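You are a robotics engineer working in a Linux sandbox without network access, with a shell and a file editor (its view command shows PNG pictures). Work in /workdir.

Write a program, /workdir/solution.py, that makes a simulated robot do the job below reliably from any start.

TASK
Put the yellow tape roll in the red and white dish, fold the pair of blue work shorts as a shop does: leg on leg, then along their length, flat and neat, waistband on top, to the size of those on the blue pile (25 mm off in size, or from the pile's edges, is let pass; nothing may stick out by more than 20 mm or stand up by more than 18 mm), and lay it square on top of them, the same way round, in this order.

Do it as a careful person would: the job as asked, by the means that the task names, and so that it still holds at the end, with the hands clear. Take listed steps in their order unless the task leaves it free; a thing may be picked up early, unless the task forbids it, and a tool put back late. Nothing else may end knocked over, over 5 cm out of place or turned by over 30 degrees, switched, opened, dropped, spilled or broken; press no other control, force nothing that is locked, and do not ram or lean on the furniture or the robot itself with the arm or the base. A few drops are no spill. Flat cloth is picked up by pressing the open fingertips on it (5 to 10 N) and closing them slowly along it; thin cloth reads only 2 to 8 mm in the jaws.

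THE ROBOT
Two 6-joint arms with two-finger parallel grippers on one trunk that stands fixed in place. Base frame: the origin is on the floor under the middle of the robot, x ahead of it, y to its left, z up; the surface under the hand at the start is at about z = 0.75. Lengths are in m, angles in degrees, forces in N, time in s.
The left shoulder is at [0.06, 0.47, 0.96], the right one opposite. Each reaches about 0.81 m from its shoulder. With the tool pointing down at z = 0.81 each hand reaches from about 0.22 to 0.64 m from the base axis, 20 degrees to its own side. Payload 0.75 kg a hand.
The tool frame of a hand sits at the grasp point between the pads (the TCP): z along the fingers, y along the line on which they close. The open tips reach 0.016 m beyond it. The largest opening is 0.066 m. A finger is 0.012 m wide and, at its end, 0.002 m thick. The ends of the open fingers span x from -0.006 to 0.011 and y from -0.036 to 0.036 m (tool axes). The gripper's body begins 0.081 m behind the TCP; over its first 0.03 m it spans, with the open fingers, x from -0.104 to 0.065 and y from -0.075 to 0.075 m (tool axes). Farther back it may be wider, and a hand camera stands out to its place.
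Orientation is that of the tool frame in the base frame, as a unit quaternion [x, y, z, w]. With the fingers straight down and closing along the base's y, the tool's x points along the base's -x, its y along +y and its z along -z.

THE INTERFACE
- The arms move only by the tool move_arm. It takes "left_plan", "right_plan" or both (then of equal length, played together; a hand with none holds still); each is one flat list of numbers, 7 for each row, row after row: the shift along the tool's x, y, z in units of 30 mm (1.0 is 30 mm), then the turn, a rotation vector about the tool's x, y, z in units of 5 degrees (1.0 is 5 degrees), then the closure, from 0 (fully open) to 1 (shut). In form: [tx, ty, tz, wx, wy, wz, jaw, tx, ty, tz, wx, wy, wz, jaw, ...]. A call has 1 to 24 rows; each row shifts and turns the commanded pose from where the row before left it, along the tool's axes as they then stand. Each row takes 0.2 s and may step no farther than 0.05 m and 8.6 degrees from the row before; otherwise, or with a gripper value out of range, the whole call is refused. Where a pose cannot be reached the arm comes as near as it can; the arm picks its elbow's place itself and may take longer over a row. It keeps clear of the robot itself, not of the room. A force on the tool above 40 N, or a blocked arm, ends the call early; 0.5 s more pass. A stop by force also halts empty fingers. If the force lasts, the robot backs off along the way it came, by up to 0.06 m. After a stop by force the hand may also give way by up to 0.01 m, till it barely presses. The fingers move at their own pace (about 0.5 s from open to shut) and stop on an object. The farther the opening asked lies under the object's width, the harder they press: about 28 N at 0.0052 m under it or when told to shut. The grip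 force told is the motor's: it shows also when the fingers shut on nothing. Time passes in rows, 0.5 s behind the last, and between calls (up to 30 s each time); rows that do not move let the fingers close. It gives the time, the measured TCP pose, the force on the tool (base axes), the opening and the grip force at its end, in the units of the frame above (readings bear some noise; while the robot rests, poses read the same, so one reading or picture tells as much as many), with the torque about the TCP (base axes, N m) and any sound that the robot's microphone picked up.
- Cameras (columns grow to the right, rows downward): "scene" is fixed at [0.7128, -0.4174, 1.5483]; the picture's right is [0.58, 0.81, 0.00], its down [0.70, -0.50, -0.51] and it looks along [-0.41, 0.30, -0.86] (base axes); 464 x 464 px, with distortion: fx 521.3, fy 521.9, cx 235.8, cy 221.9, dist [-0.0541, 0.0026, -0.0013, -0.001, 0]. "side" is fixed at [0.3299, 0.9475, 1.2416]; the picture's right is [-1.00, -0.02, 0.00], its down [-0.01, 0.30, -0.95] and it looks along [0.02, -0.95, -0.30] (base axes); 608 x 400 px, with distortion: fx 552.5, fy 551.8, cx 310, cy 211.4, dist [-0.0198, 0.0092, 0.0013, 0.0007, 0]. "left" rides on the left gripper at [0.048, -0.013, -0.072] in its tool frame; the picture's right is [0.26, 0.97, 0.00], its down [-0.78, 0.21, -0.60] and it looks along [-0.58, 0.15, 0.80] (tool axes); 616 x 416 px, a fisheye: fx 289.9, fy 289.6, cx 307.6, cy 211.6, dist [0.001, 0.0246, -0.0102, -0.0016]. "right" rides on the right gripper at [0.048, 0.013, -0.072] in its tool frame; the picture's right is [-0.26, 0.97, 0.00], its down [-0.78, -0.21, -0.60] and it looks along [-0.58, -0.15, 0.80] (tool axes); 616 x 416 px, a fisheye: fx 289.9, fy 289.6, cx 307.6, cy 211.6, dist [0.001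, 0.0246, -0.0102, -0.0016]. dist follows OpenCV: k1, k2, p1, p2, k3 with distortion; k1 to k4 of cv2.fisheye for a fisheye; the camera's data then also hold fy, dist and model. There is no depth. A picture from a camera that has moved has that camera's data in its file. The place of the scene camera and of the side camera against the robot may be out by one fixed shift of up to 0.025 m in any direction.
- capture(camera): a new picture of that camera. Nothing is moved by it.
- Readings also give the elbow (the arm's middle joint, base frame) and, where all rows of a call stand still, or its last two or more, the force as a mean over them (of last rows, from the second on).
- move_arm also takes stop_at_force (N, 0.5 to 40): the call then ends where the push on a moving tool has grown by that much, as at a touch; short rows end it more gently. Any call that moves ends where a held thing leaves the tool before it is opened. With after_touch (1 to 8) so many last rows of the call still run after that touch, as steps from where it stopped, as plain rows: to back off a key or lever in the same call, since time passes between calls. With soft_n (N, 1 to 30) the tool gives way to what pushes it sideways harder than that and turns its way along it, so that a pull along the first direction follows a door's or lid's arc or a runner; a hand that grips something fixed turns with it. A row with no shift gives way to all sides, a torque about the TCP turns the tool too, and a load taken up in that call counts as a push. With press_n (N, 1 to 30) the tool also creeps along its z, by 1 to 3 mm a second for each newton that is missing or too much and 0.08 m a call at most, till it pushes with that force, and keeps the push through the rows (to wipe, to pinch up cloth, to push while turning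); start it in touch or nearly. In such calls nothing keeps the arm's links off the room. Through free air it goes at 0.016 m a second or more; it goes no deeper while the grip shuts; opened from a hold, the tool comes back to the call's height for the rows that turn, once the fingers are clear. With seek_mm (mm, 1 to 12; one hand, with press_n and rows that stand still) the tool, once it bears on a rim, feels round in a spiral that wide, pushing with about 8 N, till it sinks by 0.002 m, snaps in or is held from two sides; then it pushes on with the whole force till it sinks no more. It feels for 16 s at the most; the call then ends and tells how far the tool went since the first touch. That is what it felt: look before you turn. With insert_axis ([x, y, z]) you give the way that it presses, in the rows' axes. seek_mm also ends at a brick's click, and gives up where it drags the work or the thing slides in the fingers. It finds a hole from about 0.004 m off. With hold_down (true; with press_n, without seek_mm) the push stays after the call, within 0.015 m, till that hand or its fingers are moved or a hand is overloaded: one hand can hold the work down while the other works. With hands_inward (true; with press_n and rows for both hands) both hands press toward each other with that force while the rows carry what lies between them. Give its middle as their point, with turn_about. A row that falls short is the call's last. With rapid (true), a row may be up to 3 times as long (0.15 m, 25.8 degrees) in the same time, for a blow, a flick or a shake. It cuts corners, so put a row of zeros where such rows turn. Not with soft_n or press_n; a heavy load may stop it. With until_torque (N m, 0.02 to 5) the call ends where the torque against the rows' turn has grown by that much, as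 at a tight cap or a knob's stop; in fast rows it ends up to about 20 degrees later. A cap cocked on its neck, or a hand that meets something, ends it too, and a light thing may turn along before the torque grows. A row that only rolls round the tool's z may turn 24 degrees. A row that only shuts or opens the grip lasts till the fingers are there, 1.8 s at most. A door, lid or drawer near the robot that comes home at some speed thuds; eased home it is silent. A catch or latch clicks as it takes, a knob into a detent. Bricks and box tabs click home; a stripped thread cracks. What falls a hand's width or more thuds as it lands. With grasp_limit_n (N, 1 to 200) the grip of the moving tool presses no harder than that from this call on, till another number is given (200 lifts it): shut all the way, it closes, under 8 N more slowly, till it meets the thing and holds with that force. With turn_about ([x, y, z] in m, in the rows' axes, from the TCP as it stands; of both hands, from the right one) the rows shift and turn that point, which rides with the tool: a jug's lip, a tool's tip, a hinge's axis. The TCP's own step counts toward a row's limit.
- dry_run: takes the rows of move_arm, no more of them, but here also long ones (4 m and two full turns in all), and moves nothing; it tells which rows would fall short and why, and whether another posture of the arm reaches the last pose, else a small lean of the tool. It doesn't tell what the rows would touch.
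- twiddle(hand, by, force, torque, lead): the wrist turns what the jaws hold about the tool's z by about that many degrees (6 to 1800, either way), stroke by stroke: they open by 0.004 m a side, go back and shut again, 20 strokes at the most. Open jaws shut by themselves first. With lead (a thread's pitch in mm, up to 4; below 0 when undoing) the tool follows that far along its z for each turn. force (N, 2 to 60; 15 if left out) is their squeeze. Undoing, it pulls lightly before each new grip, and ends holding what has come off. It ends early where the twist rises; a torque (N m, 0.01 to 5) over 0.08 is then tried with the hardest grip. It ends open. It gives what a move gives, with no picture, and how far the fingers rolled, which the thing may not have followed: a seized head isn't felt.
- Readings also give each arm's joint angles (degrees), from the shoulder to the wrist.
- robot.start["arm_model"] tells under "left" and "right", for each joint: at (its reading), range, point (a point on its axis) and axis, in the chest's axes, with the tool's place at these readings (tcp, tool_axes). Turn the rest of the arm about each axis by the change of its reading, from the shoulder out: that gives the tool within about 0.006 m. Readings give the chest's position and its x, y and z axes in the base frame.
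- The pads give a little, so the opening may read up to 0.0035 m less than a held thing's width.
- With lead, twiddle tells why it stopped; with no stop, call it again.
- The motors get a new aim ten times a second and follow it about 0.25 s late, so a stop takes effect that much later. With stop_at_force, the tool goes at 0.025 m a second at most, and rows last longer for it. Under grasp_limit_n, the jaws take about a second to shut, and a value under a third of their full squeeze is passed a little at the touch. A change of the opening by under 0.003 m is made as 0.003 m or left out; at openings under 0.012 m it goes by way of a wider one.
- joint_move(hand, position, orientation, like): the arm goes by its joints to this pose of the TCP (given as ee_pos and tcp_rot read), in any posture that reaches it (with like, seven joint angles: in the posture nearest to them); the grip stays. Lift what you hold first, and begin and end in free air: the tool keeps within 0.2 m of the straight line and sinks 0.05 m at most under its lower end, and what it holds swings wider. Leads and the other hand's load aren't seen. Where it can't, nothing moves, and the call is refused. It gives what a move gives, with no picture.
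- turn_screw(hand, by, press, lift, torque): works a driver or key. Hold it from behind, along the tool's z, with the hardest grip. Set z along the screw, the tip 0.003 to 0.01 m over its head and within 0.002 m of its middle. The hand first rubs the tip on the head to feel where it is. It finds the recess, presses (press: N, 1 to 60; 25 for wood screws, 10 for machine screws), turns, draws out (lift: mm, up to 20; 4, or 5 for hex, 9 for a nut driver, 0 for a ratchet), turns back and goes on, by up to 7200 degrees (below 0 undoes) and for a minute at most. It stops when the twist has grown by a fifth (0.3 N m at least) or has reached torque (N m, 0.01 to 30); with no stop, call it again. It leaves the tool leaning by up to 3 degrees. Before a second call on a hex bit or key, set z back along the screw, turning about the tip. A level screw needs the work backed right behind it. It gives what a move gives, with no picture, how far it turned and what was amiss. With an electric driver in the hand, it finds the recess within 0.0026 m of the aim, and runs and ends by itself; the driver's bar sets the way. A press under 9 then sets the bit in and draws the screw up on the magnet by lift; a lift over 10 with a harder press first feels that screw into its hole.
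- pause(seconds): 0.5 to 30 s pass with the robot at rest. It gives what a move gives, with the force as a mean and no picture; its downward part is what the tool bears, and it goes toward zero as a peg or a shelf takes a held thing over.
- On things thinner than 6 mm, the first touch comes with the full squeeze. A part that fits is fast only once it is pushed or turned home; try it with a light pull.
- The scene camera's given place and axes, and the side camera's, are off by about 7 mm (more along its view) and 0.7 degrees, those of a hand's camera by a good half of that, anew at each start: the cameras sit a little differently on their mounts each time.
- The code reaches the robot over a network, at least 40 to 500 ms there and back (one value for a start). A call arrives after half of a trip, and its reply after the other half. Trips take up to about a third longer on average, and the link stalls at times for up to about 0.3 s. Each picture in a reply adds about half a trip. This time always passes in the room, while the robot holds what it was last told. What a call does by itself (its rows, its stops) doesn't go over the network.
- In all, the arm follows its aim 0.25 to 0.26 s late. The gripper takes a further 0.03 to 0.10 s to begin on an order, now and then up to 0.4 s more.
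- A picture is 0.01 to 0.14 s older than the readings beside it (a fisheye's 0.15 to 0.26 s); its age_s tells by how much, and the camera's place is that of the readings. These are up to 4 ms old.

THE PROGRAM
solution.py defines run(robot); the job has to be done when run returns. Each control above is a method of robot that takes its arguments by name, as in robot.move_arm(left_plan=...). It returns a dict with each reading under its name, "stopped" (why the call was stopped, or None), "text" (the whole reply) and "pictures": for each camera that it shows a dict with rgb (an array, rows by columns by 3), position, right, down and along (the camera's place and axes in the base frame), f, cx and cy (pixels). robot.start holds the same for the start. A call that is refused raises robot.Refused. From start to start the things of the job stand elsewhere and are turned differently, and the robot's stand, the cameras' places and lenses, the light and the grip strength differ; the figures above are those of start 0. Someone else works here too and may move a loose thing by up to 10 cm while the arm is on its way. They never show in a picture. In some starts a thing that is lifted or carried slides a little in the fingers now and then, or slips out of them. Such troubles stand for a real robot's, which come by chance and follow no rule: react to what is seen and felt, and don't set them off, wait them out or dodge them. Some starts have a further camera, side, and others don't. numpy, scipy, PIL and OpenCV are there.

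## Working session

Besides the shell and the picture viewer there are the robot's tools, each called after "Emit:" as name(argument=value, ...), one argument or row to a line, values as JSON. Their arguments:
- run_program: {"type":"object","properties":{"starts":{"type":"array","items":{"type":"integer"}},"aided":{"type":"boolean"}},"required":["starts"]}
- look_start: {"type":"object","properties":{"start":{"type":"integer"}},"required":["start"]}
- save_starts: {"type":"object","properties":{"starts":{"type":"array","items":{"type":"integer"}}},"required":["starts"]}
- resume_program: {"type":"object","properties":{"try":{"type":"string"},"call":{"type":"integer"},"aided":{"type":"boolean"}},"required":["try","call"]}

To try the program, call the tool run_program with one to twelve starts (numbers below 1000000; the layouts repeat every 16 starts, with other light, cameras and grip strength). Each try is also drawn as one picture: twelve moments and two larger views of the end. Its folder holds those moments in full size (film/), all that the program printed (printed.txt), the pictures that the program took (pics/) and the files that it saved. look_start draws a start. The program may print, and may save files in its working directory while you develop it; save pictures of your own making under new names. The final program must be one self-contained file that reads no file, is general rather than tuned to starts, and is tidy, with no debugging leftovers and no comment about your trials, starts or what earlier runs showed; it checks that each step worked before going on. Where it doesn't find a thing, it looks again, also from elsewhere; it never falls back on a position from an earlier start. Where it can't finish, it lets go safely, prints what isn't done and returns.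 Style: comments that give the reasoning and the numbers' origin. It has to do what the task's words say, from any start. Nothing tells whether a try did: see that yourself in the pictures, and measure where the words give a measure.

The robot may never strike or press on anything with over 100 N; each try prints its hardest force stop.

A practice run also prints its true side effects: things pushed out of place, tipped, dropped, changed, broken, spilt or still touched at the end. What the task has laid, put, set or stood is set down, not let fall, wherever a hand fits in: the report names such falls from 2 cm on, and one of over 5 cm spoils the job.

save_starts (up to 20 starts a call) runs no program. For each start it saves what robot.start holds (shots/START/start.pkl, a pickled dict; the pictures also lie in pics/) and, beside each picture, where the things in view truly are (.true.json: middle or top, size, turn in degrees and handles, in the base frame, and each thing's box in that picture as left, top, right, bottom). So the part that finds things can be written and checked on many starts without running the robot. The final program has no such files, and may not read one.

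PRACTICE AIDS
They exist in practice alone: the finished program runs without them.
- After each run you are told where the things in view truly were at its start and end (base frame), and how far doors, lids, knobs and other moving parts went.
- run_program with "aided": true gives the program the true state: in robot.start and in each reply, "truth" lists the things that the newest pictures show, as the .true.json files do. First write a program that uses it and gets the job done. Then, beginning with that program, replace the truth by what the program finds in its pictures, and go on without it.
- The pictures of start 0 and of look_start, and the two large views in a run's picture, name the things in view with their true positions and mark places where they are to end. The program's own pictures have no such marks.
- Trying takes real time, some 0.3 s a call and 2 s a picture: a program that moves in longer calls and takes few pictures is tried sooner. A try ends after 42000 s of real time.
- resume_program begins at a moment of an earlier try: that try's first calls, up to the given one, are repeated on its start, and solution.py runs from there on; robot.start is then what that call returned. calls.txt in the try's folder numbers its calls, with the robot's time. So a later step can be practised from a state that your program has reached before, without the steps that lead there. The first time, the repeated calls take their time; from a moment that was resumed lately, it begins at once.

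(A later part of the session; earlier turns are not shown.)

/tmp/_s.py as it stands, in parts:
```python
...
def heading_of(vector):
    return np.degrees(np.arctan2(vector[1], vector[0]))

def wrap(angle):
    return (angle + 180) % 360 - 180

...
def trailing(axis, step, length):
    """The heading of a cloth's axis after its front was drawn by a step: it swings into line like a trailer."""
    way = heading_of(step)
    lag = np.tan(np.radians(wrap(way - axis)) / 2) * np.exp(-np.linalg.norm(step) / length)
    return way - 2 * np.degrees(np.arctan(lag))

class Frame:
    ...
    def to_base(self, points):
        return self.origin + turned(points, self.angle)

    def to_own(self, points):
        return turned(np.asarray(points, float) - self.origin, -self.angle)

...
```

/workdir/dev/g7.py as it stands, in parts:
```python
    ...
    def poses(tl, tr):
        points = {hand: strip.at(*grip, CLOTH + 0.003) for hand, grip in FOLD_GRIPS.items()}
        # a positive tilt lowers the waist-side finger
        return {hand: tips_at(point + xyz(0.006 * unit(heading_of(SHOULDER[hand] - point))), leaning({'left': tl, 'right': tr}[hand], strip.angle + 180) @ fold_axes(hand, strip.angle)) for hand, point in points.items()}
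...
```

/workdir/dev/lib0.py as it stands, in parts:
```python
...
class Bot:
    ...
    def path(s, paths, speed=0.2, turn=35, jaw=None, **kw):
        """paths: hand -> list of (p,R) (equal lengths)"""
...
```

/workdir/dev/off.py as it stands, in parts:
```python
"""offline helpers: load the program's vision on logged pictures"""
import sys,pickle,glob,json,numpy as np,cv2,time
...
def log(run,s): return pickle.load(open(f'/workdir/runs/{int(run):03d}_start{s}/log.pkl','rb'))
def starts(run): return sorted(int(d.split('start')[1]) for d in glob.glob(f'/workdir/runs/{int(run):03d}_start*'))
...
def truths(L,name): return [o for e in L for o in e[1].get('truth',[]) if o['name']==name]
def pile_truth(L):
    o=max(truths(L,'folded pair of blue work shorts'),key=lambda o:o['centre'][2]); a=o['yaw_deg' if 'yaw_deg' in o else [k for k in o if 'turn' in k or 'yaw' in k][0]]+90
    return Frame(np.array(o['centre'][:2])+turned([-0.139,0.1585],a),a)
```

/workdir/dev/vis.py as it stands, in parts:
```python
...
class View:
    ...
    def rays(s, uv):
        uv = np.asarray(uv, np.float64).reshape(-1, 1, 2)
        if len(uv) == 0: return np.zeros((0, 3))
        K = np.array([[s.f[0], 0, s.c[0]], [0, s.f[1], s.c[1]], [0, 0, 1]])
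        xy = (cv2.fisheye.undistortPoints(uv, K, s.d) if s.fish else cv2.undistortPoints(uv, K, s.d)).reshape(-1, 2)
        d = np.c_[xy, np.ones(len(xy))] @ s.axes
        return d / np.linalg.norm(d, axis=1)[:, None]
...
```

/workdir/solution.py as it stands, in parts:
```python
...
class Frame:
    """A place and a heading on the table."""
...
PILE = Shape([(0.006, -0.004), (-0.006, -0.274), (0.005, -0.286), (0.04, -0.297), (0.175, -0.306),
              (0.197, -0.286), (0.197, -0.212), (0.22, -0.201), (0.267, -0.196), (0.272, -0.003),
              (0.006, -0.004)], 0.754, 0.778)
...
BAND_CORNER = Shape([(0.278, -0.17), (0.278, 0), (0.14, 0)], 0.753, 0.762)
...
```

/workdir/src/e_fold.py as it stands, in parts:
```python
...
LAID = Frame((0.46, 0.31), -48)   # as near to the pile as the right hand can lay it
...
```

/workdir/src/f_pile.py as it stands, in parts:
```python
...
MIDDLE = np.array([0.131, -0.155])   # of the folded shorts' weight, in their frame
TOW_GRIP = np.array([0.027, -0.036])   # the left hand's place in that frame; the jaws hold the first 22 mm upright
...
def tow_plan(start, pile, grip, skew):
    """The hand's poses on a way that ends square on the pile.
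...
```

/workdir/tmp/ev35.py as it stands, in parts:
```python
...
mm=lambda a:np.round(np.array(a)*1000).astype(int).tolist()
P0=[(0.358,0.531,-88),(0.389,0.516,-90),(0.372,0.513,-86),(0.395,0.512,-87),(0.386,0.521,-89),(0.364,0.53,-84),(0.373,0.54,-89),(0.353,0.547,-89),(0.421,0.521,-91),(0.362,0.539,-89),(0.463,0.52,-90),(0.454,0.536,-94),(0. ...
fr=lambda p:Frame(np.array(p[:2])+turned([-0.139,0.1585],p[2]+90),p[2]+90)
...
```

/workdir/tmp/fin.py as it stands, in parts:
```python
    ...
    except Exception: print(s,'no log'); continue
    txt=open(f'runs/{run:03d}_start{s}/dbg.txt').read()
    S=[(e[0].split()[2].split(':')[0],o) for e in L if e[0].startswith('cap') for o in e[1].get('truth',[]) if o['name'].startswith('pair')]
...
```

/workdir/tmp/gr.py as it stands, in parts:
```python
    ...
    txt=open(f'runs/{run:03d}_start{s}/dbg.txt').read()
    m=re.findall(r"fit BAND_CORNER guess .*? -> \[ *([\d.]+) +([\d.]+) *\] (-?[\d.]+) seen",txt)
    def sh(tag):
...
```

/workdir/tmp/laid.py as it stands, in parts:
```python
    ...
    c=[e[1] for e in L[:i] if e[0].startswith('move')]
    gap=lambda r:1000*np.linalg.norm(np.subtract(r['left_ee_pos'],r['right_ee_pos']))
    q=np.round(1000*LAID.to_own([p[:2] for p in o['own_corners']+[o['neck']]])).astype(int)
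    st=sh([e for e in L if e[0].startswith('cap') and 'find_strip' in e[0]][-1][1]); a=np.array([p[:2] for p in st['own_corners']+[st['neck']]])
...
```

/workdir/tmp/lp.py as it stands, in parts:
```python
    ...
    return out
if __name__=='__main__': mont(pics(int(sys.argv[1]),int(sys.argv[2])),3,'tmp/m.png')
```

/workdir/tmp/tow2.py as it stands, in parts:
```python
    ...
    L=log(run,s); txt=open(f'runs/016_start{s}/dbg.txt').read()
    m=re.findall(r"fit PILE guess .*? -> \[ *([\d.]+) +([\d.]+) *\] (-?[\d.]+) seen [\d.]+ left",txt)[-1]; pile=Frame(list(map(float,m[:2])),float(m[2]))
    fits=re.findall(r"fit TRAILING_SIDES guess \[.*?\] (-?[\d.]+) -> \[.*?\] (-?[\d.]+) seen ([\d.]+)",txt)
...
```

```bash
cd /workdir; for r in 30 31 34; do python3 tmp/fin.py $r 2>&1 | grep -v "^    [a-z]* [0-9]*/" | cut -c1-230; done | grep -v '^    placed\|^    find_s\|^    relea' | head -80; grep -n "cap " runs/034_start135/dbg.txt | cut -c1-60
```

```text
== 85  pile moved [0, 0] 0.0 fit err [-5, 6] 0.2 
   ext [[201, -314, 8], [256, 9, 4], [-5, -14, 13], [-1, -288, -3]] hemL,R [160, -318, -7] [201, -314, 8] waistR,L [271, -174, 3] [262, -192, 11] neck [258, 3, 12]
== 95  pile moved [0, 0] 0.0 fit err [5, 0] -0.2 
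   ext [[201, -306, 7], [274, -9, 7], [10, -7, 19], [-8, -302, -4]] hemL,R [147, -324, -20] [201, -306, 7] waistR,L [277, -193, 3] [271, -210, 7] neck [274, -18, 13]
== 96  pile moved [-4, 2] 0.0 fit err [1, 2] -0.5 
   ext [[216, -302, 2], [258, 20, 4], [3, -16, 16], [10, -297, 0]] hemL,R [165, -327, -8] [216, -302, 2] waistR,L [283, -164, 3] [276, -174, 12] neck [260, 18, 13]
== 99  pile moved [1, 0] 0.0 fit err [7, 2] -0.9 
   ext [[296, -36, 9], [20, -7, 9], [-1, -283, -3], [199, -318, 6]] hemL,R [159, -323, 8] [199, -318, 6] waistR,L [279, -231, 3] [275, -219, 19] neck [296, -36, 9]
== 100  pile moved [0, 0] 0.0 fit err [5, 7] 0.5 
   ext [[219, -296, -1], [254, 28, 2], [-6, -17, 13], [30, -297, 5]] hemL,R [185, -313, 1] [219, -296, -1] waistR,L [290, -154, 3] [273, -168, 11] neck [255, 25, 10]
== 103  pile moved [0, 0] 0.0 fit err [-4, 0] 0.5 
   ext [[274, -9, 13], [7, 2, 18], [-8, -283, -3], [187, -315, 5]] hemL,R [155, -319, -9] [187, -315, 5] waistR,L [270, -199, 6] [261, -203, 17] neck [274, -9, 13]
== 108  pile moved [0, 0] 0.0 fit err [6, 1] -0.6 
   ext [[188, -322, 6], [256, 10, 7], [-1, -6, 12], [4, -292, -2]] hemL,R [168, -326, 4] [188, -322, 6] waistR,L [273, -178, 4] [264, -188, 13] neck [257, 6, 16]
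== 109  pile moved [0, 0] 0.0 fit err [2, 1] 0.5 
   ext [[207, -301, 8], [280, -4, 8], [1, -1, 12], [-16, -257, 20]] hemL,R [178, -294, 1] [207, -301, 8] waistR,L [284, -191, 4] [253, -205, 13] neck [279, -12, 15]
== 110  pile moved [-3, 1] 0.0 fit err [0, 5] -0.5 
   ext [[217, -308, 2], [276, -8, 5], [27, 3, 19], [-3, -289, 0]] hemL,R [156, -331, -19] [217, -308, 2] waistR,L [272, -197, 2] [266, -206, 15] neck [274, -12, 12]
== 111  pile moved [1, 0] 0.0 fit err [2, 3] -0.2 
   ext [[189, -322, 7], [271, -11, 9], [1, -21, 20], [-19, -312, -10]] hemL,R [114, -344, -30] [189, -322, 7] waistR,L [269, -212, 5] [281, -195, 14] neck [270, -16, 3]
== 115  pile moved [-1, 1] 0.0 fit err [7, 3] -0.7 
   ext [[186, -326, 3], [276, -5, 3], [8, -8, 17], [-6, -292, 0]] hemL,R [151, -323, -12] [186, -326, 3] waistR,L [290, -191, 3] [275, -198, 12] neck [273, -2, 11]
== 124  pile moved [0, 0] 0.0 fit err [2, 1] 0.1 
   ext [[276, -16, 14], [12, -6, 16], [-1, -298, 0], [186, -316, 5]] hemL,R [151, -330, -15] [186, -316, 5] waistR,L [273, -198, 4] [264, -215, 10] neck [276, -21, 21]
== 86  pile moved [-1, 0] 0.0 fit err [-3, 1] 0.1 
   ext [[262, -24, 15], [3, -10, 8], [-20, -273, -1], [206, -315, 2]] hemL,R [170, -332, 1] [206, -315, 2] waistR,L [258, -202, 4] [243, -224, 9] neck [261, -33, 19]
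== 88  pile moved [0, 0] 0.0 fit err [12, 0] -0.9 
   ext [[283, -28, 17], [5, -11, 10], [-10, -295, -2], [193, -309, 2]] hemL,R [151, -333, -6] [193, -309, 2] waistR,L [279, -210, 4] [257, -226, 15] neck [281, -35, 24]
== 89  pile moved [0, 1] 0.0 fit err [-4, -13] -0.3 
   ext [[280, -30, 17], [13, -7, 19], [-21, -277, 15], [187, -329, 5]] hemL,R [154, -327, -10] [187, -329, 5] waistR,L [274, -220, 5] [258, -220, 16] neck [280, -30, 17]
== 98  pile moved [0, 0] 0.0 fit err [8, -2] 0.7 
   ext [[213, -300, 1], [280, -26, 11], [-3, -15, 12], [-11, -265, 16]] hemL,R [174, -305, 1] [213, -300, 1] waistR,L [273, -222, 6] [256, -209, 17] neck [280, -26, 11]
== 101  pile moved [-41, 24] 6.0 fit err [-4, 6] 0.0 
   ext [[179, -375, -31], [327, -63, -4], [61, -34, 12], [25, -316, -5]] hemL,R [179, -375, -31] [214, -348, -18] waistR,L [305, -244, -21] [302, -260, -3] neck [327, -68, 5]
== 112  pile moved [0, 0] 0.0 fit err [-1, 1] -0.4 
   ext [[191, -317, 9], [282, -20, 10], [8, -14, 12], [-3, -293, -2]] hemL,R [151, -327, -14] [191, -317, 9] waistR,L [275, -207, 3] [264, -215, 14] neck [280, -23, 20]
== 113  pile moved [0, 0] 0.0 fit err [10, -2] -0.1 
   ext [[274, -13, 10], [0, -11, 11], [-8, -282, 5], [211, -290, 6]] hemL,R [176, -320, -2] [211, -290, 6] waistR,L [267, -198, 3] [261, -214, 9] neck [275, -20, 17]
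== 116  pile moved [0, 0] 0.0 fit err [0, 3] 0.2 
   ext [[189, -310, 9], [265, -15, 10], [5, -8, 17], [-23, -299, 5]] hemL,R [137, -333, -27] [189, -310, 9] waistR,L [268, -201, 3] [262, -209, 11] neck [263, -18, 19]
== 119  pile moved [0, 0] 0.0 fit err [-6, 2] 0.5 
   ext [[267, -26, 8], [-5, -1, 8], [-32, -270, 11], [193, -298, 7]] hemL,R [163, -318, 7] [193, -298, 7] waistR,L [252, -212, 4] [234, -219, 13] neck [265, -33, 15]
== 126  pile moved [0, 0] 0.0 fit err [0, 9] -0.7 
   ext [[216, -337, -27], [260, -17, 9], [27, -15, 17], [5, -294, -2]] hemL,R [149, -321, -31] [216, -337, -27] waistR,L [279, -212, 0] [249, -185, 42] neck [260, -17, 9]
== 127  pile moved [-4, 2] 1.0 fit err [2, 3] -0.3 
   ext [[162, -329, 3], [279, -25, 17], [7, -3, 16], [-32, -273, -3]] hemL,R [142, -318, -11] [162, -329, 3] waistR,L [275, -207, 5] [252, -224, 13] neck [277, -33, 23]
== 131  pile moved [0, 0] 0.0 fit err [8, 1] -0.3 
   ext [[223, -312, -20], [296, -21, 5], [24, -22, 12], [6, -273, 14]] hemL,R [188, -321, -2] [223, -312, -20] waistR,L [283, -213, -31] [283, -195, 29] neck [296, -21, 5]
== 102  pile moved [0, 0] 0.0 fit err [0, -1] 0.1 
   ext [[230, -295, -3], [265, 4, 11], [17, -5, 21], [6, -280, 11]] hemL,R [202, -323, 3] [230, -295, -3] waistR,L [279, -180, 2] [267, -199, 9] neck [266, -6, 14]
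== 117  pile moved [-4, 3] 1.0 fit err [-6, 6] 0.1 
   ext [[196, -323, 3], [272, 1, 3], [20, -6, 5], [-12, -270, 14]] hemL,R [162, -331, -16] [196, -323, 3] waistR,L [280, -186, 3] [269, -201, 11] neck [272, -6, 10]
== 128  pile moved [0, 0] 0.0 fit err [-2, 2] 0.0 
   ext [[193, -314, 8], [271, -10, 2], [12, -10, 2], [-2, -290, -4]] hemL,R [160, -329, -7] [193, -314, 8] waistR,L [279, -197, 2] [266, -202, 19] neck [268, -8, 10]
== 132  pile moved [0, 0] 0.0 fit err [4, 2] -0.4 
   ext [[193, -314, 6], [280, -7, 11], [18, -5, 15], [-6, -296, -1]] hemL,R [142, -324, -22] [193, -314, 6] waistR,L [277, -198, 3] [279, -203, 16] neck [280, -7, 11]
== 133  pile moved [0, 0] 0.0 fit err [-3, 6] 0.0 
   ext [[205, -319, -1], [271, 9, 3], [27, 4, 3], [13, -284, -1]] hemL,R [175, -322, -10] [205, -319, -1] waistR,L [281, -186, 3] [274, -183, 14] neck [271, 9, 3]
== 135  pile moved [0, 0] 0.0 fit err [-8, -1] 1.2 
   ext [[274, -20, 8], [11, -1, 18], [-10, -299, 1], [180, -310, 10]] hemL,R [145, -337, -22] [180, -310, 10] waistR,L [271, -196, 3] [256, -223, 17] neck [271, -34, 21]
== 142  pile moved [0, 0] 0.0 fit err [0, 5] -0.5 
   ext [[204, -302, 7], [268, -2, 10], [23, 8, 15], [-15, -262, 3]] hemL,R [180, -321, 5] [204, -302, 7] waistR,L [261, -182, 4] [248, -208, 10] neck [267, -13, 12]
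== 143  pile moved [0, 1] 0.0 fit err [0, 2] -0.1 
   ext [[199, -309, 6], [278, -18, 18], [8, -15, 19], [-10, -288, 4]] hemL,R [162, -331, -12] [199, -309, 6] waistR,L [278, -200, 4] [263, -216, 7] neck [277, -25, 24]
== 147  pile moved [-1, 1] 0.0 fit err [4, 1] -0.7 
   ext [[203, -311, -2], [280, 2, 14], [11, -4, 18], [-5, -276, 9]] hemL,R [184, -313, 1] [203, -311, -2] waistR,L [299, -179, 0] [269, -199, 8] neck [279, -9, 16]
== 158  pile moved [0, 0] 0.0 fit err [-2, 7] -0.9 
   ext [[189, -321, 12], [268, 9, 11], [13, 9, 18], [-7, -267, 2]] hemL,R [189, -321, 12] [210, -295, 8] waistR,L [274, -163, 4] [256, -201, 9] neck [266, -7, 18]
== 163  pile moved [0, 0] 0.0 fit err [12, 2] -1.0 
   ext [[209, -298, 6], [279, -3, 7], [9, 3, 7], [-8, -263, 8]] hemL,R [178, -307, 1] [209, -298, 6] waistR,L [279, -195, 5] [266, -195, 14] neck [279, -3, 7]
== 174  pile moved [0, 0] 0.0 fit err [3, 3] -0.8 
   ext [[203, -307, 15], [262, 5, 7], [17, 11, 13], [-10, -259, 5]] hemL,R [186, -301, 15] [203, -307, 15] waistR,L [271, -171, 3] [244, -208, 13] neck [259, -12, 16]
3:  2 cap left survey:708 corners [[0.223, 0.337, 0.756], [0
4:  3 cap right survey:708 corners [[0.223, 0.337, 0.756], [
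8:  4 cap scene survey:716 corners [[0.223, 0.337, 0.756], [
11:  6 cap right locate:754 corners [[0.223, 0.337, 0.756], 
13:  7 cap right locate:754 corners [[0.223, 0.337, 0.756], 
16:  9 cap right locate:754 corners [[0.223, 0.337, 0.756], 
19: 11 cap right locate:754 corners [[0.223, 0.337, 0.756], 
26: 17 cap right locate:754 corners [[0.223, 0.337, 0.756], 
32: 22 cap right locate:754 corners [[0.223, 0.337, 0.756], 
34: 23 cap right locate:754 corners [[0.223, 0.337, 0.756], 
38: 25 cap left survey:708 corners [[0.223, 0.337, 0.756], [
39: 26 cap right survey:708 corners [[0.223, 0.337, 0.756], 
43: 27 cap scene survey:716 corners [[0.223, 0.337, 0.756], 
52: 35 cap left find_corner:858 corners [[0.232, 0.091, 0.75
64: 46 cap right find_corner:858 corners [[0.227, 0.089, 0.7
75: 55 cap scene draw_round:957 corners [[0.113, -0.025, 1.0
85: 60 cap left released corners [[0.334, -0.183, 0.762], [0
116: 82 cap left find_pile:728 corners [[0.419, -0.259, 0.76
120: 84 cap left find_strip:998 corners [[0.419, -0.259, 0.7
121: 85 cap right find_strip:998 corners [[0.419, -0.259, 0.
122: 86 cap scene find_strip:998 corners [[0.419, -0.259, 0.
148:101 cap right check_fold:1077 corners [[0.325, 0.021, 0.
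149:102 cap scene check_fold:1077 corners [[0.325, 0.021, 0.
152:103 cap left folded corners [[0.325, 0.021, 0.751], [0.3
155:106 cap left follow_pile:1153 corners [[0.385, 0.361, 0.
163:111 cap right placed corners [[0.362, 0.369, 0.76], [0.3
169:116 cap right pat corners [[0.362, 0.369, 0.76], [0.397,
175:121 cap right pat corners [[0.362, 0.369, 0.76], [0.397,
181:126 cap right pat corners [[0.362, 0.369, 0.76], [0.397,
187:131 cap right pat corners [[0.362, 0.369, 0.76], [0.397,
193:136 cap right pat corners [[0.362, 0.369, 0.76], [0.397,
199:141 cap right pat corners [[0.362, 0.369, 0.76], [0.397,
205:146 cap right pat corners [[0.362, 0.369, 0.76], [0.397,
207:148 cap left check_pile:1196 corners [[0.362, 0.369, 0.7
```

```bash
cd /workdir; cat > tmp/fp.py <<'E'
import sys; sys.path.insert(0,'dev')
from off import *
ims=[]
for run,s in ((34,135),(34,143),(34,133),(34,163)):
    L=log(run,s)
    e=[e for e in L if e[0].startswith('cap left follow_pile')][-1]
    im=np.ascontiguousarray(e[1]['pictures']['left']['rgb'][::-1,::-1]).copy()
    cv2.putText(im,str(s),(10,25),0,0.8,(255,255,0),2); ims.append(im)
    print(s,[e[0] for e in L if e[0].startswith('cap')][-14:-7])
cv2.imwrite('tmp/m.png',np.vstack([np.hstack(ims[:2]),np.hstack(ims[2:])])[...,::-1])
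E
python3 tmp/fp.py
```

```text
135 ['cap scene find_strip:998', 'cap right check_fold:1077', 'cap scene check_fold:1077', 'cap left folded', 'cap left follow_pile:1153', 'cap right placed', 'cap right pat']
143 ['cap scene find_strip:998', 'cap right check_fold:1077', 'cap scene check_fold:1077', 'cap left folded', 'cap left follow_pile:1153', 'cap right placed', 'cap right pat']
133 ['cap scene find_strip:998', 'cap right check_fold:1077', 'cap scene check_fold:1077', 'cap left folded', 'cap left follow_pile:1153', 'cap right placed', 'cap right pat']
163 ['cap scene find_strip:998', 'cap right check_fold:1077', 'cap scene check_fold:1077', 'cap left folded', 'cap left follow_pile:1153', 'cap right placed', 'cap right pat']
```

View /workdir/tmp/m.png

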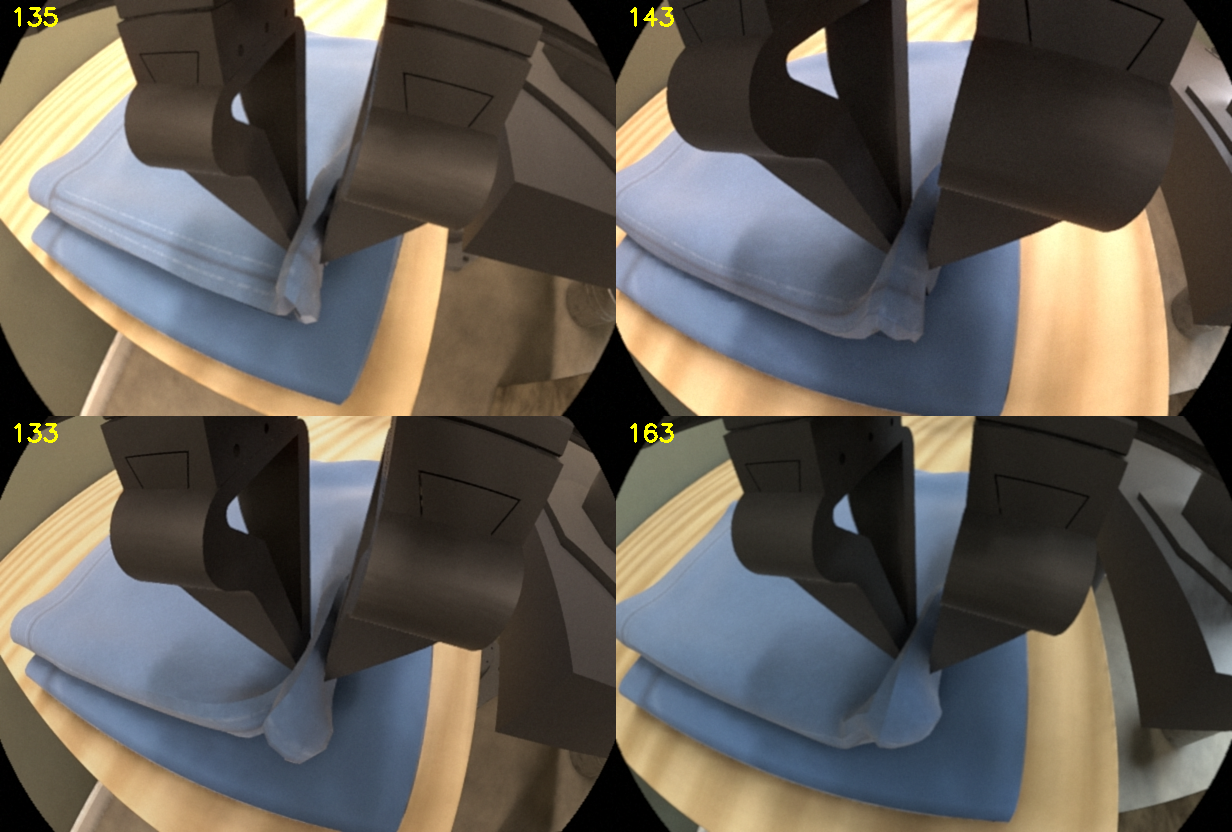

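```bash
cd /workdir; cat > tmp/ang.py <<'E'
import sys,re; sys.path.insert(0,'dev'); sys.path.insert(0,'tmp')
from off import *
import ev35, ev44
from ev35 import fr,P0,mm
R=[]
def add(run,s,pts,pp):
    p=fr(pp); q=np.array([p.to_own(x[:2]) for x in pts])*1000
    R.append((run,s,q,np.linalg.norm(np.subtract(pp[:2],P0[s%16][:2]))*1000))
for run,D in ((35,ev35.D),(44,ev44.D44)):
    for s,d in D.items():
        if s!=180: add(run,s,d[1:6],d[-1])
for run in (34,):
    for s in starts(run):
        L=log(run,s); o=[o for e in L if e[0].startswith('cap') for o in e[1].get('truth',[]) if o['name'].startswith('pair')][-1]
        P=[o for o in truths(L,'folded pair of blue work shorts') if o['centre'][2]>0.77][-1]
        add(run,s,o['own_corners']+[o['neck']],(*P['centre'][:2],P['yaw']))
M=np.median([r[2] for r in R],0); print(M)
G=np.array([27,-36])
out=[]
for run,s,q,drag in R:
    a=M-G; b=q-G
    th=np.degrees((a[:,0]*b[:,1]-a[:,1]*b[:,0]).sum()/(a*a).sum())
    a0=M-M.mean(0); b0=q-q.mean(0)
    th2=np.degrees((a0[:,0]*b0[:,1]-a0[:,1]*b0[:,0]).sum()/(a0*a0).sum())
    out.append((P0[s%16][0],'%d/%d L%d pile %s about grip %.1f own %.1f shift %s neck %s drag %.0f'%(run,s,s%16,P0[s%16],th,th2,np.round(q.mean(0)-M.mean(0)),np.round(q[-1]),drag),th,P0[s%16]))
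for o in sorted(out): print(o[1])
X=np.array([(1,o[3][0]-0.39,o[3][1]-0.53,o[3][2]+88) for o in out]); y=np.array([o[2] for o in out])
c=np.linalg.lstsq(X,y,rcond=None)[0]; r=y-X@c; print(np.round(c,2),y.std(),r.std(),np.sqrt(np.diag(np.linalg.inv(X.T@X)))*r.std())
E
python3 tmp/ang.py
```

```text
[[ 173.1 -316.5]
 [ 202.8 -304. ]
 [ 277.9 -188.6]
 [ 264.4 -199.5]
 [ 275.    -6.6]]
34/135 L7 pile (0.353, 0.547, -89) about grip -4.5 own -4.0 shift [-14. -17.] neck [271. -34.] drag 0
35/151 L7 pile (0.353, 0.547, -89) about grip -1.4 own -2.3 shift [-5. -4.] neck [276.  -8.] drag 2
44/183 L7 pile (0.353, 0.547, -89) about grip -5.3 own -6.4 shift [-20. -15.] neck [276. -28.] drag 0
34/128 L0 pile (0.358, 0.531, -88) about grip -1.7 own -0.4 shift [-6. -7.] neck [268.  -8.] drag 0
35/144 L0 pile (0.358, 0.531, -88) about grip -0.4 own -0.6 shift [-6.  3.] neck [270.   5.] drag 0
44/176 L0 pile (0.358, 0.531, -88) about grip 0.2 own -1.8 shift [-6.  8.] neck [273.   7.] drag 1
35/105 L9 pile (0.362, 0.539, -89) about grip 0.3 own -0.9 shift [-1.  4.] neck [277.   2.] drag 0
44/185 L9 pile (0.362, 0.539, -89) about grip -1.3 own -1.3 shift [-5. -4.] neck [273. -10.] drag 0
34/117 L5 pile (0.364, 0.53, -84) about grip -1.1 own 0.4 shift [-3. -6.] neck [272.  -6.] drag 5
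34/133 L5 pile (0.364, 0.53, -84) about grip 1.1 own 2.5 shift [3. 3.] neck [271.   9.] drag 0
44/181 L5 pile (0.364, 0.53, -84) about grip 1.8 own 3.2 shift [5. 5.] neck [270.  -0.] drag 0
35/114 L2 pile (0.372, 0.513, -86) about grip 0.2 own -2.4 shift [-1.  5.] neck [277.  -3.] drag 0
44/178 L2 pile (0.372, 0.513, -86) about grip 3.6 own 1.9 shift [12. 15.] neck [277.   8.] drag 0
34/102 L6 pile (0.373, 0.54, -89) about grip 2.6 own 6.7 shift [10.  3.] neck [266.  -6.] drag 0
35/118 L6 pile (0.373, 0.54, -89) about grip -0.2 own -1.6 shift [-5.  4.] neck [275. -13.] drag 35
44/182 L6 pile (0.373, 0.54, -89) about grip 4.5 own 6.2 shift [11. 16.] neck [268.  -8.] drag 0
35/140 L12 pile (0.376, 0.515, -90) about grip 1.3 own 1.9 shift [7. 2.] neck [276.  -8.] drag 0
35/125 L13 pile (0.385, 0.527, -88) about grip -0.2 own -1.8 shift [-1.  2.] neck [281.  -7.] drag 34
34/132 L4 pile (0.386, 0.521, -89) about grip -2.0 own -4.1 shift [-4. -6.] neck [280.  -7.] drag 0
35/129 L1 pile (0.389, 0.516, -90) about grip 2.5 own 2.5 shift [13.  5.] neck [278.  -7.] drag 0
44/177 L1 pile (0.389, 0.516, -90) about grip 2.9 own 3.1 shift [11.  8.] neck [274.  -4.] drag 0
34/147 L3 pile (0.395, 0.512, -87) about grip 1.1 own 0.4 shift [8. 1.] neck [279.  -9.] drag 1
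34/163 L3 pile (0.395, 0.512, -87) about grip 0.8 own -0.4 shift [4. 3.] neck [279.  -3.] drag 0
44/179 L3 pile (0.395, 0.512, -87) about grip 0.4 own -1.8 shift [4. 2.] neck [282.   3.] drag 0
35/104 L8 pile (0.421, 0.521, -91) about grip -0.1 own -3.2 shift [-2.  5.] neck [282.  -0.] drag 22
44/184 L8 pile (0.421, 0.521, -91) about grip 0.9 own 0.2 shift [-1.  7.] neck [274.   6.] drag 3
34/143 L15 pile (0.442, 0.519, -85) about grip -2.4 own -2.0 shift [ -3. -13.] neck [277. -25.] drag 1
44/175 L15 pile (0.442, 0.519, -85) about grip -0.5 own -0.1 shift [ 1. -5.] neck [276. -17.] drag 0
35/107 L11 pile (0.454, 0.536, -94) about grip 0.3 own 2.2 shift [ 1. -1.] neck [269.  -5.] drag 0
35/106 L10 pile (0.463, 0.52, -90) about grip -1.1 own 0.6 shift [  3. -11.] neck [280. -19.] drag 0
44/186 L10 pile (0.463, 0.52, -90) about grip 2.0 own 0.4 shift [ 4. 11.] neck [276.  -0.] drag 0
34/142 L14 pile (0.49, 0.53, -84) about grip -0.6 own 2.3 shift [-6. -2.] neck [267. -13.] drag 1
34/158 L14 pile (0.49, 0.53, -84) about grip 1.6 own 4.4 shift [0. 6.] neck [266.  -7.] drag 0
34/174 L14 pile (0.49, 0.53, -84) about grip 0.3 own 3.4 shift [-6.  3.] neck [259. -12.] drag 1
35/190 L14 pile (0.49, 0.53, -84) about grip 0.8 own 0.3 shift [-4.  9.] neck [275.   4.] drag 1
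[ -0.    1.5 -70.2  -0. ] 1.990012978629837 1.838693970949546 [ 0.3  7.2 30.2  0.1]
```

```bash
cd /workdir; cat > tmp/plan.py <<'E'
import sys,re; sys.path.insert(0,'dev'); sys.path.insert(0,'tmp')
from off import *
from ev35 import fr,P0,mm
exec(open('src/c_arms.py').read()); exec(open('src/d_tape.py').read()); exec(open('src/e_fold.py').read()); exec(open('src/f_pile.py').read())
start=LAID.to_base((0,-0.04))
for l in np.argsort([p[0] for p in P0]):
    pile=fr(P0[l]); poses=tow_plan(start,pile,TOW_GRIP,0)
    pl=np.array([p[0][:2] for p in poses]); own=pile.to_own(pl)
    axis, length = heading_of(TOW_GRIP - MIDDLE), np.linalg.norm(TOW_GRIP - MIDDLE)
    ang=[LAID.angle]
    for st in np.diff(pl,axis=0): ang.append(trailing(ang[-1]+axis,st,length)-axis)
    print('L%d'%l,P0[l],'legs %.0f %.0f %.0f'%(heading_of(own[6]-own[0]),heading_of(own[17]-own[6]),heading_of(own[-1]-own[17])),'len1 %.0f'%(1000*np.linalg.norm(own[6]-own[0])),'ang',np.round(np.array(ang)[[6,12,17,-1]]-pile.angle,1),'yaw-ang',np.round([wrap(heading_of(-poses[i][1][:,0])+90-pile.angle) for i in (6,12,17,-1)]),'end',mm(pl[-1]))
E
python3 tmp/plan.py; grep -h "fit BAND\|fit PILE\|fit STRIP" runs/034_start135/dbg.txt runs/034_start143/dbg.txt runs/034_start102/dbg.txt | cut -c1-130
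```

```text
L7 (0.353, 0.547, -89) legs 64 152 126 len1 223 ang [-62.4 -17.6   2.5  -0. ] yaw-ang [-62. -18.   3.  -0.] end [239, 668]
L0 (0.358, 0.531, -88) legs 61 151 130 len1 214 ang [-65.2 -19.9   0.9   0. ] yaw-ang [-65. -20.   1.   0.] end [242, 650]
L9 (0.362, 0.539, -89) legs 61 151 128 len1 220 ang [-64.5 -19.2   1.4  -0. ] yaw-ang [-65. -19.   1.  -0.] end [248, 660]
L5 (0.364, 0.53, -84) legs 56 150 134 len1 229 ang [-70.4 -23.9  -1.8   0. ] yaw-ang [-70. -24.  -2.   0.] end [240, 640]
L2 (0.372, 0.513, -86) legs 53 149 135 len1 212 ang [-71.  -24.4  -2.1  -0. ] yaw-ang [-71. -24.  -2.  -0.] end [252, 627]
L6 (0.373, 0.54, -89) legs 59 151 131 len1 226 ang [-66.5 -20.8   0.3  -0. ] yaw-ang [-66. -21.   0.  -0.] end [259, 661]
L12 (0.376, 0.515, -90) legs 56 150 132 len1 204 ang [-67.7 -21.8  -0.4   0. ] yaw-ang [-68. -22.  -0.   0.] end [264, 638]
L13 (0.385, 0.527, -88) legs 54 150 135 len1 225 ang [-70.5 -24.   -1.9  -0. ] yaw-ang [-71. -24.  -2.  -0.] end [269, 646]
L4 (0.386, 0.521, -89) legs 54 150 134 len1 217 ang [-70.2 -23.7  -1.6  -0. ] yaw-ang [-70. -24.  -2.  -0.] end [272, 642]
L1 (0.389, 0.516, -90) legs 53 150 134 len1 212 ang [-70.1 -23.7  -1.6  -0. ] yaw-ang [-70. -24.  -2.  -0.] end [277, 638]
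L3 (0.395, 0.512, -87) legs 49 149 138 len1 222 ang [-74.4 -27.1  -4.    0. ] yaw-ang [-74. -27.  -4.   0.] end [277, 628]
L8 (0.421, 0.521, -91) legs 48 149 138 len1 233 ang [-74.5 -27.2  -4.1   0. ] yaw-ang [-71. -27.  -4.   0.] end [311, 645]
L15 (0.442, 0.519, -85) legs 40 146 148 len1 264 ang [-83.5 -34.6  -9.2  -0.1] yaw-ang [-75. -35.  -9.  -0.] end [320, 631]
L11 (0.454, 0.536, -94) legs 47 148 140 len1 259 ang [-75.7 -28.2  -4.8   0.1] yaw-ang [-67. -28.  -5.   0.] end [351, 666]
L10 (0.463, 0.52, -90) legs 41 146 147 len1 266 ang [-82.2 -33.6  -8.5   0. ] yaw-ang [-71. -34.  -9.   0.] end [351, 642]
L14 (0.49, 0.53, -84) legs 35 144 156 len1 309 ang [-90.2 -40.2 -13.1  -0.1] yaw-ang [-74. -40. -13.  -0.] end [366, 640]
    fit PILE guess [0.201 0.676] 6.0 -> [0.2   0.699] 2.2 seen 0.68 left w=[-6.  -1.3 -0.5] dp=[ 0. -0.  2.]
    fit STRIP guess [ 0.131 -0.06 ] 50.5 -> [ 0.14  -0.079] 53.3 seen 1.28 left w=[-7.   2.1 -0.9] dp=[-2.  2.  2.] right w=[-0.8 
    fit BAND_CORNER guess [0.41  0.317] -40.5 -> [0.408 0.319] -41.1 seen 0.30 right w=[-0.3 -0.9  0.1] dp=[ 0. -0. -0.] scene w=[
    fit PILE_CORNER guess [0.213 0.702] -1.8 -> [0.214 0.699] -2.6 seen 0.23 left w=[-5.7 -0.9 -0.1] dp=[-0.  0. -0.]
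    fit PILE guess [0.291 0.676] 6.0 -> [0.29  0.667] 4.9 seen 0.87 left w=[0.2 1.6 0.2] dp=[0. 0. 2.]
    fit STRIP guess [ 0.114 -0.087] 52.4 -> [ 0.114 -0.083] 52.0 seen 1.35 left w=[1.6 0.7 1.2] dp=[-0.  3.  2.] right w=[-2.4 -3.
    fit BAND_CORNER guess [0.424 0.31 ] -48.0 -> [0.416 0.309] -45.9 seen 0.30 right w=[-1.9 -2.9 -2.3] dp=[-0.  0.  0.] scene w=[
    fit PILE_CORNER guess [0.292 0.679] 2.9 -> [0.291 0.673] 4.8 seen 0.22 left w=[ 0.7  1.6 -0.7] dp=[ 0.  0. -0.]
    fit PILE guess [0.231 0.676] 6.0 -> [0.231 0.695] 1.1 seen 0.72 left w=[-2.7 -1.8  1.2] dp=[ 0. -0.  1.]
    fit STRIP guess [ 0.135 -0.072] 53.5 -> [ 0.13  -0.077] 53.2 seen 1.38 left w=[-3.6  0.1  2.1] dp=[-0.  2.  3.] right w=[4.3 1
    fit BAND_CORNER guess [0.436 0.334] -48.0 -> [0.43  0.336] -44.6 seen 0.23 right w=[4.4 1.1 1.4] dp=[-0.  0.  0.] scene w=[-0.
    fit PILE_CORNER guess [0.233 0.698] -1.9 -> [0.234 0.697] -1.9 seen 0.23 left w=[-2.5 -1.3  1. ] dp=[-0.  0. -0.]
```

```bash
cd /workdir; grep -c "skew" runs/03[0145]_start*/solution.py | awk -F'[/_:]' '{print $2,$NF}' | sort -u; cat > tmp/sk.py <<'E'
import sys,re; sys.path.insert(0,'dev'); sys.path.insert(0,'tmp')
from off import *
from ev35 import fr,P0,mm
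LAID=Frame((0.46,0.31),-48)
M=np.array([[173,-316.5],[203,-304],[278,-189],[264,-199.5],[275,-6.6]]); G=np.array([27,-36])
ML=np.array([(101,-284),(172,-298),(254,-178),(249,-188),(244,2)])
rot=lambda a,b:np.degrees((a[:,0]*b[:,1]-a[:,1]*b[:,0]).sum()/(a*a).sum())
for run in (30,31,34):
  print('run',run); rows=[]
  for s in starts(run):
    L=log(run,s); txt=open(f'runs/{run:03d}_start{s}/dbg.txt').read()
    S=[(e[0].split()[2].split(':')[0],o) for e in L if e[0].startswith('cap') for o in e[1].get('truth',[]) if o['name'].startswith('pair')]
    P=[o for o in truths(L,'folded pair of blue work shorts') if o['centre'][2]>0.77]
    if np.linalg.norm(np.subtract(P[-1]['centre'],P[0]['centre']))>0.01: continue
    p=fr((*P[-1]['centre'][:2],P[-1]['yaw'])); pts=lambda o:np.array([q[:2] for q in o['own_corners']+[o['neck']]])
    q=p.to_own(pts(S[-1][1]))*1000
    o=[o for t,o in S if t in('check_fold','folded')][-1]
    e=[e for e in L if e[0].startswith('cap right check_fold')][-1][1]['state']; g=LAID.to_own(e['left_ee_pos'][:2])*1000
    ql=LAID.to_own(pts(o))*1000
    m=re.findall(r"fit BAND_CORNER guess .*? -> \[ *([\d.]+) +([\d.]+) *\] (-?[\d.]+) seen",txt)
    mp=re.findall(r"fit PILE guess .*? -> \[ *([\d.]+) +([\d.]+) *\] (-?[\d.]+) seen [\d.]+ left",txt)
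    top=Frame(list(map(float,m[-1][:2])),float(m[-1][2])); gt=top.to_own(e['left_ee_pos'][:2])*1000
    g0=np.array([0,-40])
    row=[top.angle+48, rot(ML[2:]-g0,ql[2:]-g), rot(ML[:2]-g0,ql[:2]-g), gt[1], rot(M-G,q-G), rot(M[2:]-G,q[2:]-G), rot(M[:2]-G,q[:2]-G), float(mp[-1][2])-p.angle, q[-1,1]]
    rows.append(row); print(s,'skew %5.1f true top %5.1f legs %5.1f grip v %4.0f | final %5.1f top %5.1f legs %5.1f | pile err %4.1f neck v %3.0f'%tuple(row))
  rows=np.array(rows); print(np.round(np.corrcoef(rows.T)[4],2))
E
python3 tmp/sk.py
```

```text
030 0
031 11
034 3
035 3
run 30Traceback (most recent call last):
  File "/workdir/tmp/sk.py", line 22, in <module>
    top=Frame(list(map(float,m[-1][:2])),float(m[-1][2])); gt=top.to_own(e['left_ee_pos'][:2])*1000
                             ~^^^^
IndexError: list index out of range
```

```bash
cd /workdir; grep -h "^    fit" runs/030_start85/dbg.txt | cut -c1-100 | tail -4; grep -h "skew" runs/031_start86/solution.py | cut -c1-200; sed -i 's/for run in (30,31,34)/for run in (31,34)/' tmp/sk.py; python3 tmp/sk.py
```

```text
    fit STRIP guess [ 0.12  -0.067] 51.1 -> [ 0.12  -0.067] 50.0 seen 1.40 left w=[-2.7  4.   6. ] d
    fit TRAILING_SIDES guess [0.448 0.334] -48.0 -> [0.448 0.332] -49.0 seen 0.59 right w=[-2.6 -1.9
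    fit PILE_CORNER guess [0.204 0.68 ] 4.2 -> [0.204 0.684] 2.8 seen 0.23 left w=[-4.1  1.8  5.7] d
    fit HEAP guess [0.204 0.678] 6.2 -> [0.187 0.675] 6.3 seen 0.95 left w=[-5.3  0.5  5. ] dp=[2. 0
    """The waistband has to lie flat on top; give the angle by which it is askew."""
    """Ends with the left hand still holding the corner where the two folds meet; gives the fold's skew."""
def tow_plan(start, pile, skew):
    # A skew fold turns the top half alone, which is half of the shorts.
    square = pile.angle - SWING - skew / 2
def draw_onto_pile(arms, pile, skew):
    poses = tow_plan(arms.place('left')[:2], pile, skew)
def lay_on_pile(arms, pile, skew):
    pile = draw_onto_pile(arms, pile, skew)
        skew = fold_along_length(arms, strip)
        lay_on_pile(arms, pile, skew)
run 31
86 skew   3.8 true top  -4.6 legs   0.5 grip v  -18 | final  -3.4 top  -5.3 legs  -1.2 | pile err  0.1 neck v -33
88 skew   3.1 true top  -3.1 legs  -2.3 grip v  -20 | final  -4.2 top  -4.9 legs  -3.4 | pile err -0.9 neck v -35
89 skew   2.5 true top  -1.6 legs  -1.6 grip v  -21 | final  -4.7 top  -5.0 legs  -4.4 | pile err -0.3 neck v -30
98 skew   2.1 true top  -1.4 legs   5.9 grip v  -33 | final  -1.6 top  -4.3 legs   1.5 | pile err  0.7 neck v -26
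112 skew   3.5 true top   0.6 legs  -0.1 grip v  -25 | final  -3.4 top  -3.2 legs  -3.7 | pile err -0.4 neck v -23
113 skew   0.6 true top  -3.8 legs   1.9 grip v  -30 | final  -0.8 top  -2.8 legs   1.4 | pile err -0.1 neck v -20
116 skew   9.1 true top   5.3 legs   3.5 grip v  -18 | final  -3.5 top  -2.3 legs  -4.9 | pile err  0.2 neck v -18
119 skew   3.3 true top  -1.4 legs   7.1 grip v  -23 | final  -4.0 top  -6.3 legs  -1.3 | pile err  0.5 neck v -33
126 skew   5.8 true top   0.3 legs   0.9 grip v  -44 | final  -2.2 top  -1.7 legs  -2.7 | pile err -0.7 neck v -17
127 skew   7.4 true top   0.3 legs  -5.0 grip v    1 | final  -5.7 top  -4.8 legs  -6.8 | pile err -1.3 neck v -33
131 skew  -7.8 true top  -7.2 legs  -3.9 grip v  -27 | final   0.3 top  -1.3 legs   2.1 | pile err -0.3 neck v -21
[-0.7 -0.5  0.1 -0.7  1.   0.7  0.9  0.4  0.7]
run 34
102 skew   3.4 true top  -1.7 legs   3.9 grip v  -38 | final   2.6 top   0.9 legs   4.5 | pile err  0.1 neck v  -6
117 skew   7.1 true top   1.2 legs  -2.9 grip v  -10 | final  -1.1 top   0.5 legs  -2.9 | pile err -0.9 neck v  -6
128 skew   8.8 true top   2.9 legs   0.8 grip v  -18 | final  -1.7 top  -0.6 legs  -2.9 | pile err  0.0 neck v  -8
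132 skew   6.0 true top   3.0 legs  -0.2 grip v  -22 | final  -2.0 top  -0.2 legs  -4.0 | pile err -0.4 neck v  -7
133 skew   5.3 true top   1.3 legs  -2.7 grip v  -18 | final   1.1 top   2.6 legs  -0.7 | pile err  0.0 neck v   9
135 skew   6.9 true top   0.2 legs   0.9 grip v  -13 | final  -4.5 top  -4.0 legs  -5.1 | pile err  1.2 neck v -34
142 skew   9.1 true top   3.2 legs   5.0 grip v  -55 | final  -0.6 top  -1.7 legs   0.6 | pile err -0.5 neck v -13
143 skew   2.1 true top  -2.9 legs  -2.3 grip v   -8 | final  -2.4 top  -2.8 legs  -2.0 | pile err -0.1 neck v -25
147 skew  -0.5 true top  -6.3 legs  -7.1 grip v   -9 | final   1.1 top   1.5 legs   0.7 | pile err -0.7 neck v  -9
158 skew   6.2 true top   3.3 legs   3.0 grip v  -53 | final   1.6 top   1.1 legs   2.1 | pile err -0.9 neck v  -7
163 skew   1.2 true top  -1.2 legs  -0.1 grip v  -15 | final   0.8 top   0.2 legs   1.5 | pile err -1.0 neck v  -3
174 skew  10.0 true top   2.6 legs   1.4 grip v  -57 | final   0.4 top  -0.7 legs   1.5 | pile err -0.8 neck v -12
[-0.3 -0.2  0.1 -0.4  1.   0.8  0.9 -0.6  0.7]
```

```bash
cd /workdir; cat >> tmp/sk.py <<'E'
  ALL=globals().setdefault('ALL',[]); ALL+= [np.r_[run==34,r] for r in rows]
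A=np.array(ALL); one=np.c_[A[:,0],1-A[:,0]]
for name,col in (('final',5),('top',6),('legs',7)):
  y=A[:,col]+A[:,1]/2+A[:,8]*-1
  for fn,F in (('none',np.zeros((len(A),0))),('skew',A[:,[1]]),('skew,gv',A[:,[1,4]]),('true',A[:,[2,3]]),('true,gv',A[:,[2,3,4]])):
    X=np.c_[one,F]; c=np.linalg.lstsq(X,y,rcond=None)[0]; r=y-X@c
    sd=np.sqrt((r**2).sum()/(len(y)-X.shape[1]))
    print(name,fn,'coef',[round(x,3) for x in c],'+-',[round(x,3) for x in np.sqrt(np.diag(np.linalg.inv(X.T@X)))[2:]*sd],'sd %.2f'%sd)
  y=A[:,col]; r=y-one@np.linalg.lstsq(one,y,rcond=None)[0]; print(name,'as run sd %.2f'%np.sqrt((r**2).sum()/(len(y)-2)))
E
python3 tmp/sk.py | tail -18 | sed 's/np.float64//g'
```

```text
final none coef [(2.672), (-1.289)] +- [] sd 2.11
final skew coef [(1.284), (-2.06), (0.254)] +- [(0.109)] sd 1.92
final skew,gv coef [(-0.358), (-3.626), (0.198), (-0.074)] +- [(0.09), (0.022)] sd 1.55
final true coef [(2.525), (-0.834), (0.317), (0.044)] +- [(0.15), (0.131)] sd 1.91
final true,gv coef [(0.102), (-2.858), (0.309), (-0.197), (-0.092)] +- [(0.119), (0.124), (0.026)] sd 1.51
final as run sd 1.91
top none coef [(2.807), (-2.071)] +- [] sd 2.48
top skew coef [(0.733), (-3.222), (0.379)] +- [(0.117)] sd 2.06
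top skew,gv coef [(0.085), (-3.841), (0.357), (-0.029)] +- [(0.119), (0.029)] sd 2.06
top true coef [(2.492), (-0.891), (0.666), (-0.273)] +- [(0.137), (0.119)] sd 1.74
top true,gv coef [(0.651), (-2.43), (0.66), (-0.456), (-0.07)] +- [(0.119), (0.124), (0.026)] sd 1.51
top as run sd 1.76
legs none coef [(2.519), (-0.395)] +- [] sd 2.55
legs skew coef [(1.912), (-0.732), (0.111)] +- [(0.147)] sd 2.58
legs skew,gv coef [(-0.864), (-3.381), (0.017), (-0.125)] +- [(0.097), (0.024)] sd 1.68
legs true coef [(2.562), (-0.769), (-0.08), (0.406)] +- [(0.178), (0.155)] sd 2.27
legs true,gv coef [(-0.526), (-3.348), (-0.091), (0.1), (-0.117)] +- [(0.134), (0.139), (0.029)] sd 1.70
legs as run sd 2.88
```

```bash
cd /workdir; cat >> tmp/sk.py <<'E'
psi=A[:,1]-np.degrees(np.arctan(A[:,4]/244))
print('psi 34',np.round(psi[A[:,0]==1],1),psi[A[:,0]==1].mean(),'31',np.round(psi[A[:,0]==0],1),psi[A[:,0]==0].mean())
for name,col in (('final',5),('top',6),('legs',7)):
  y=A[:,col]+A[:,1]/2-A[:,8]
  X=np.c_[one,psi-11]; c=np.linalg.lstsq(X,y,rcond=None)[0]; r=y-X@c; sd=np.sqrt((r**2).sum()/(len(y)-3))
  print(name,'psi',[round(x,3) for x in c],'+-',np.sqrt(np.diag(np.linalg.inv(X.T@X)))[2]*sd,'sd %.2f'%sd)
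  y=A[:,col]+A[:,1]/2
  c=np.linalg.lstsq(X,y,rcond=None)[0]; r=y-X@c; sd=np.sqrt((r**2).sum()/(len(y)-3))
  print(name,'psi (pile error left in)',[round(x,3) for x in c],'sd %.2f'%sd, np.round(r[A[:,0]==1],1))
E
python3 tmp/sk.py | tail -7 | sed 's/np.float64//g'; grep -n "SWING" runs/031_start86/solution.py | cut -c1-170
```

```text
psi 34 [12.2  9.4 13.  11.3  9.5 10.1 21.9  3.9  1.6 18.4  4.6 23.1] 11.58352525792236 31 [ 8.1  7.8  7.3  9.9  9.3  7.5 13.4  8.6 16.   7.1 -1.4] 8.519673302298626
final psi [(2.522), (-0.651), (0.257)] +- 0.05862950244945513 sd 1.54
final psi (pile error left in) [(2.192), (-0.89), (0.252)] sd 1.28 [ 1.8  0.7  0.  -1.2  1.9 -3.  -1.  -1.8  1.   0.6  0.9  0.1]
top psi [(2.663), (-1.458), (0.247)] +- 0.07912240485485939 sd 2.08
top psi (pile error left in) [(2.332), (-1.697), (0.243)] sd 1.78 [-0.   2.1  1.   0.4  3.3 -2.6 -2.1 -2.3  1.2  0.1  0.1 -0.9]
legs psi [(2.362), (0.271), (0.268)] +- 0.07918865619376883 sd 2.08
legs psi (pile error left in) [(2.031), (0.032), (0.264)] sd 2.02 [ 3.9 -0.9 -1.  -3.1  0.3 -3.4  0.2 -1.1  0.9  1.2  1.8  1.3]
1085:SWING = 1.8          # lifted over the pile's corner, the shorts swing this much farther than a trailer would
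1122:    square = pile.angle - SWING - skew / 2
```

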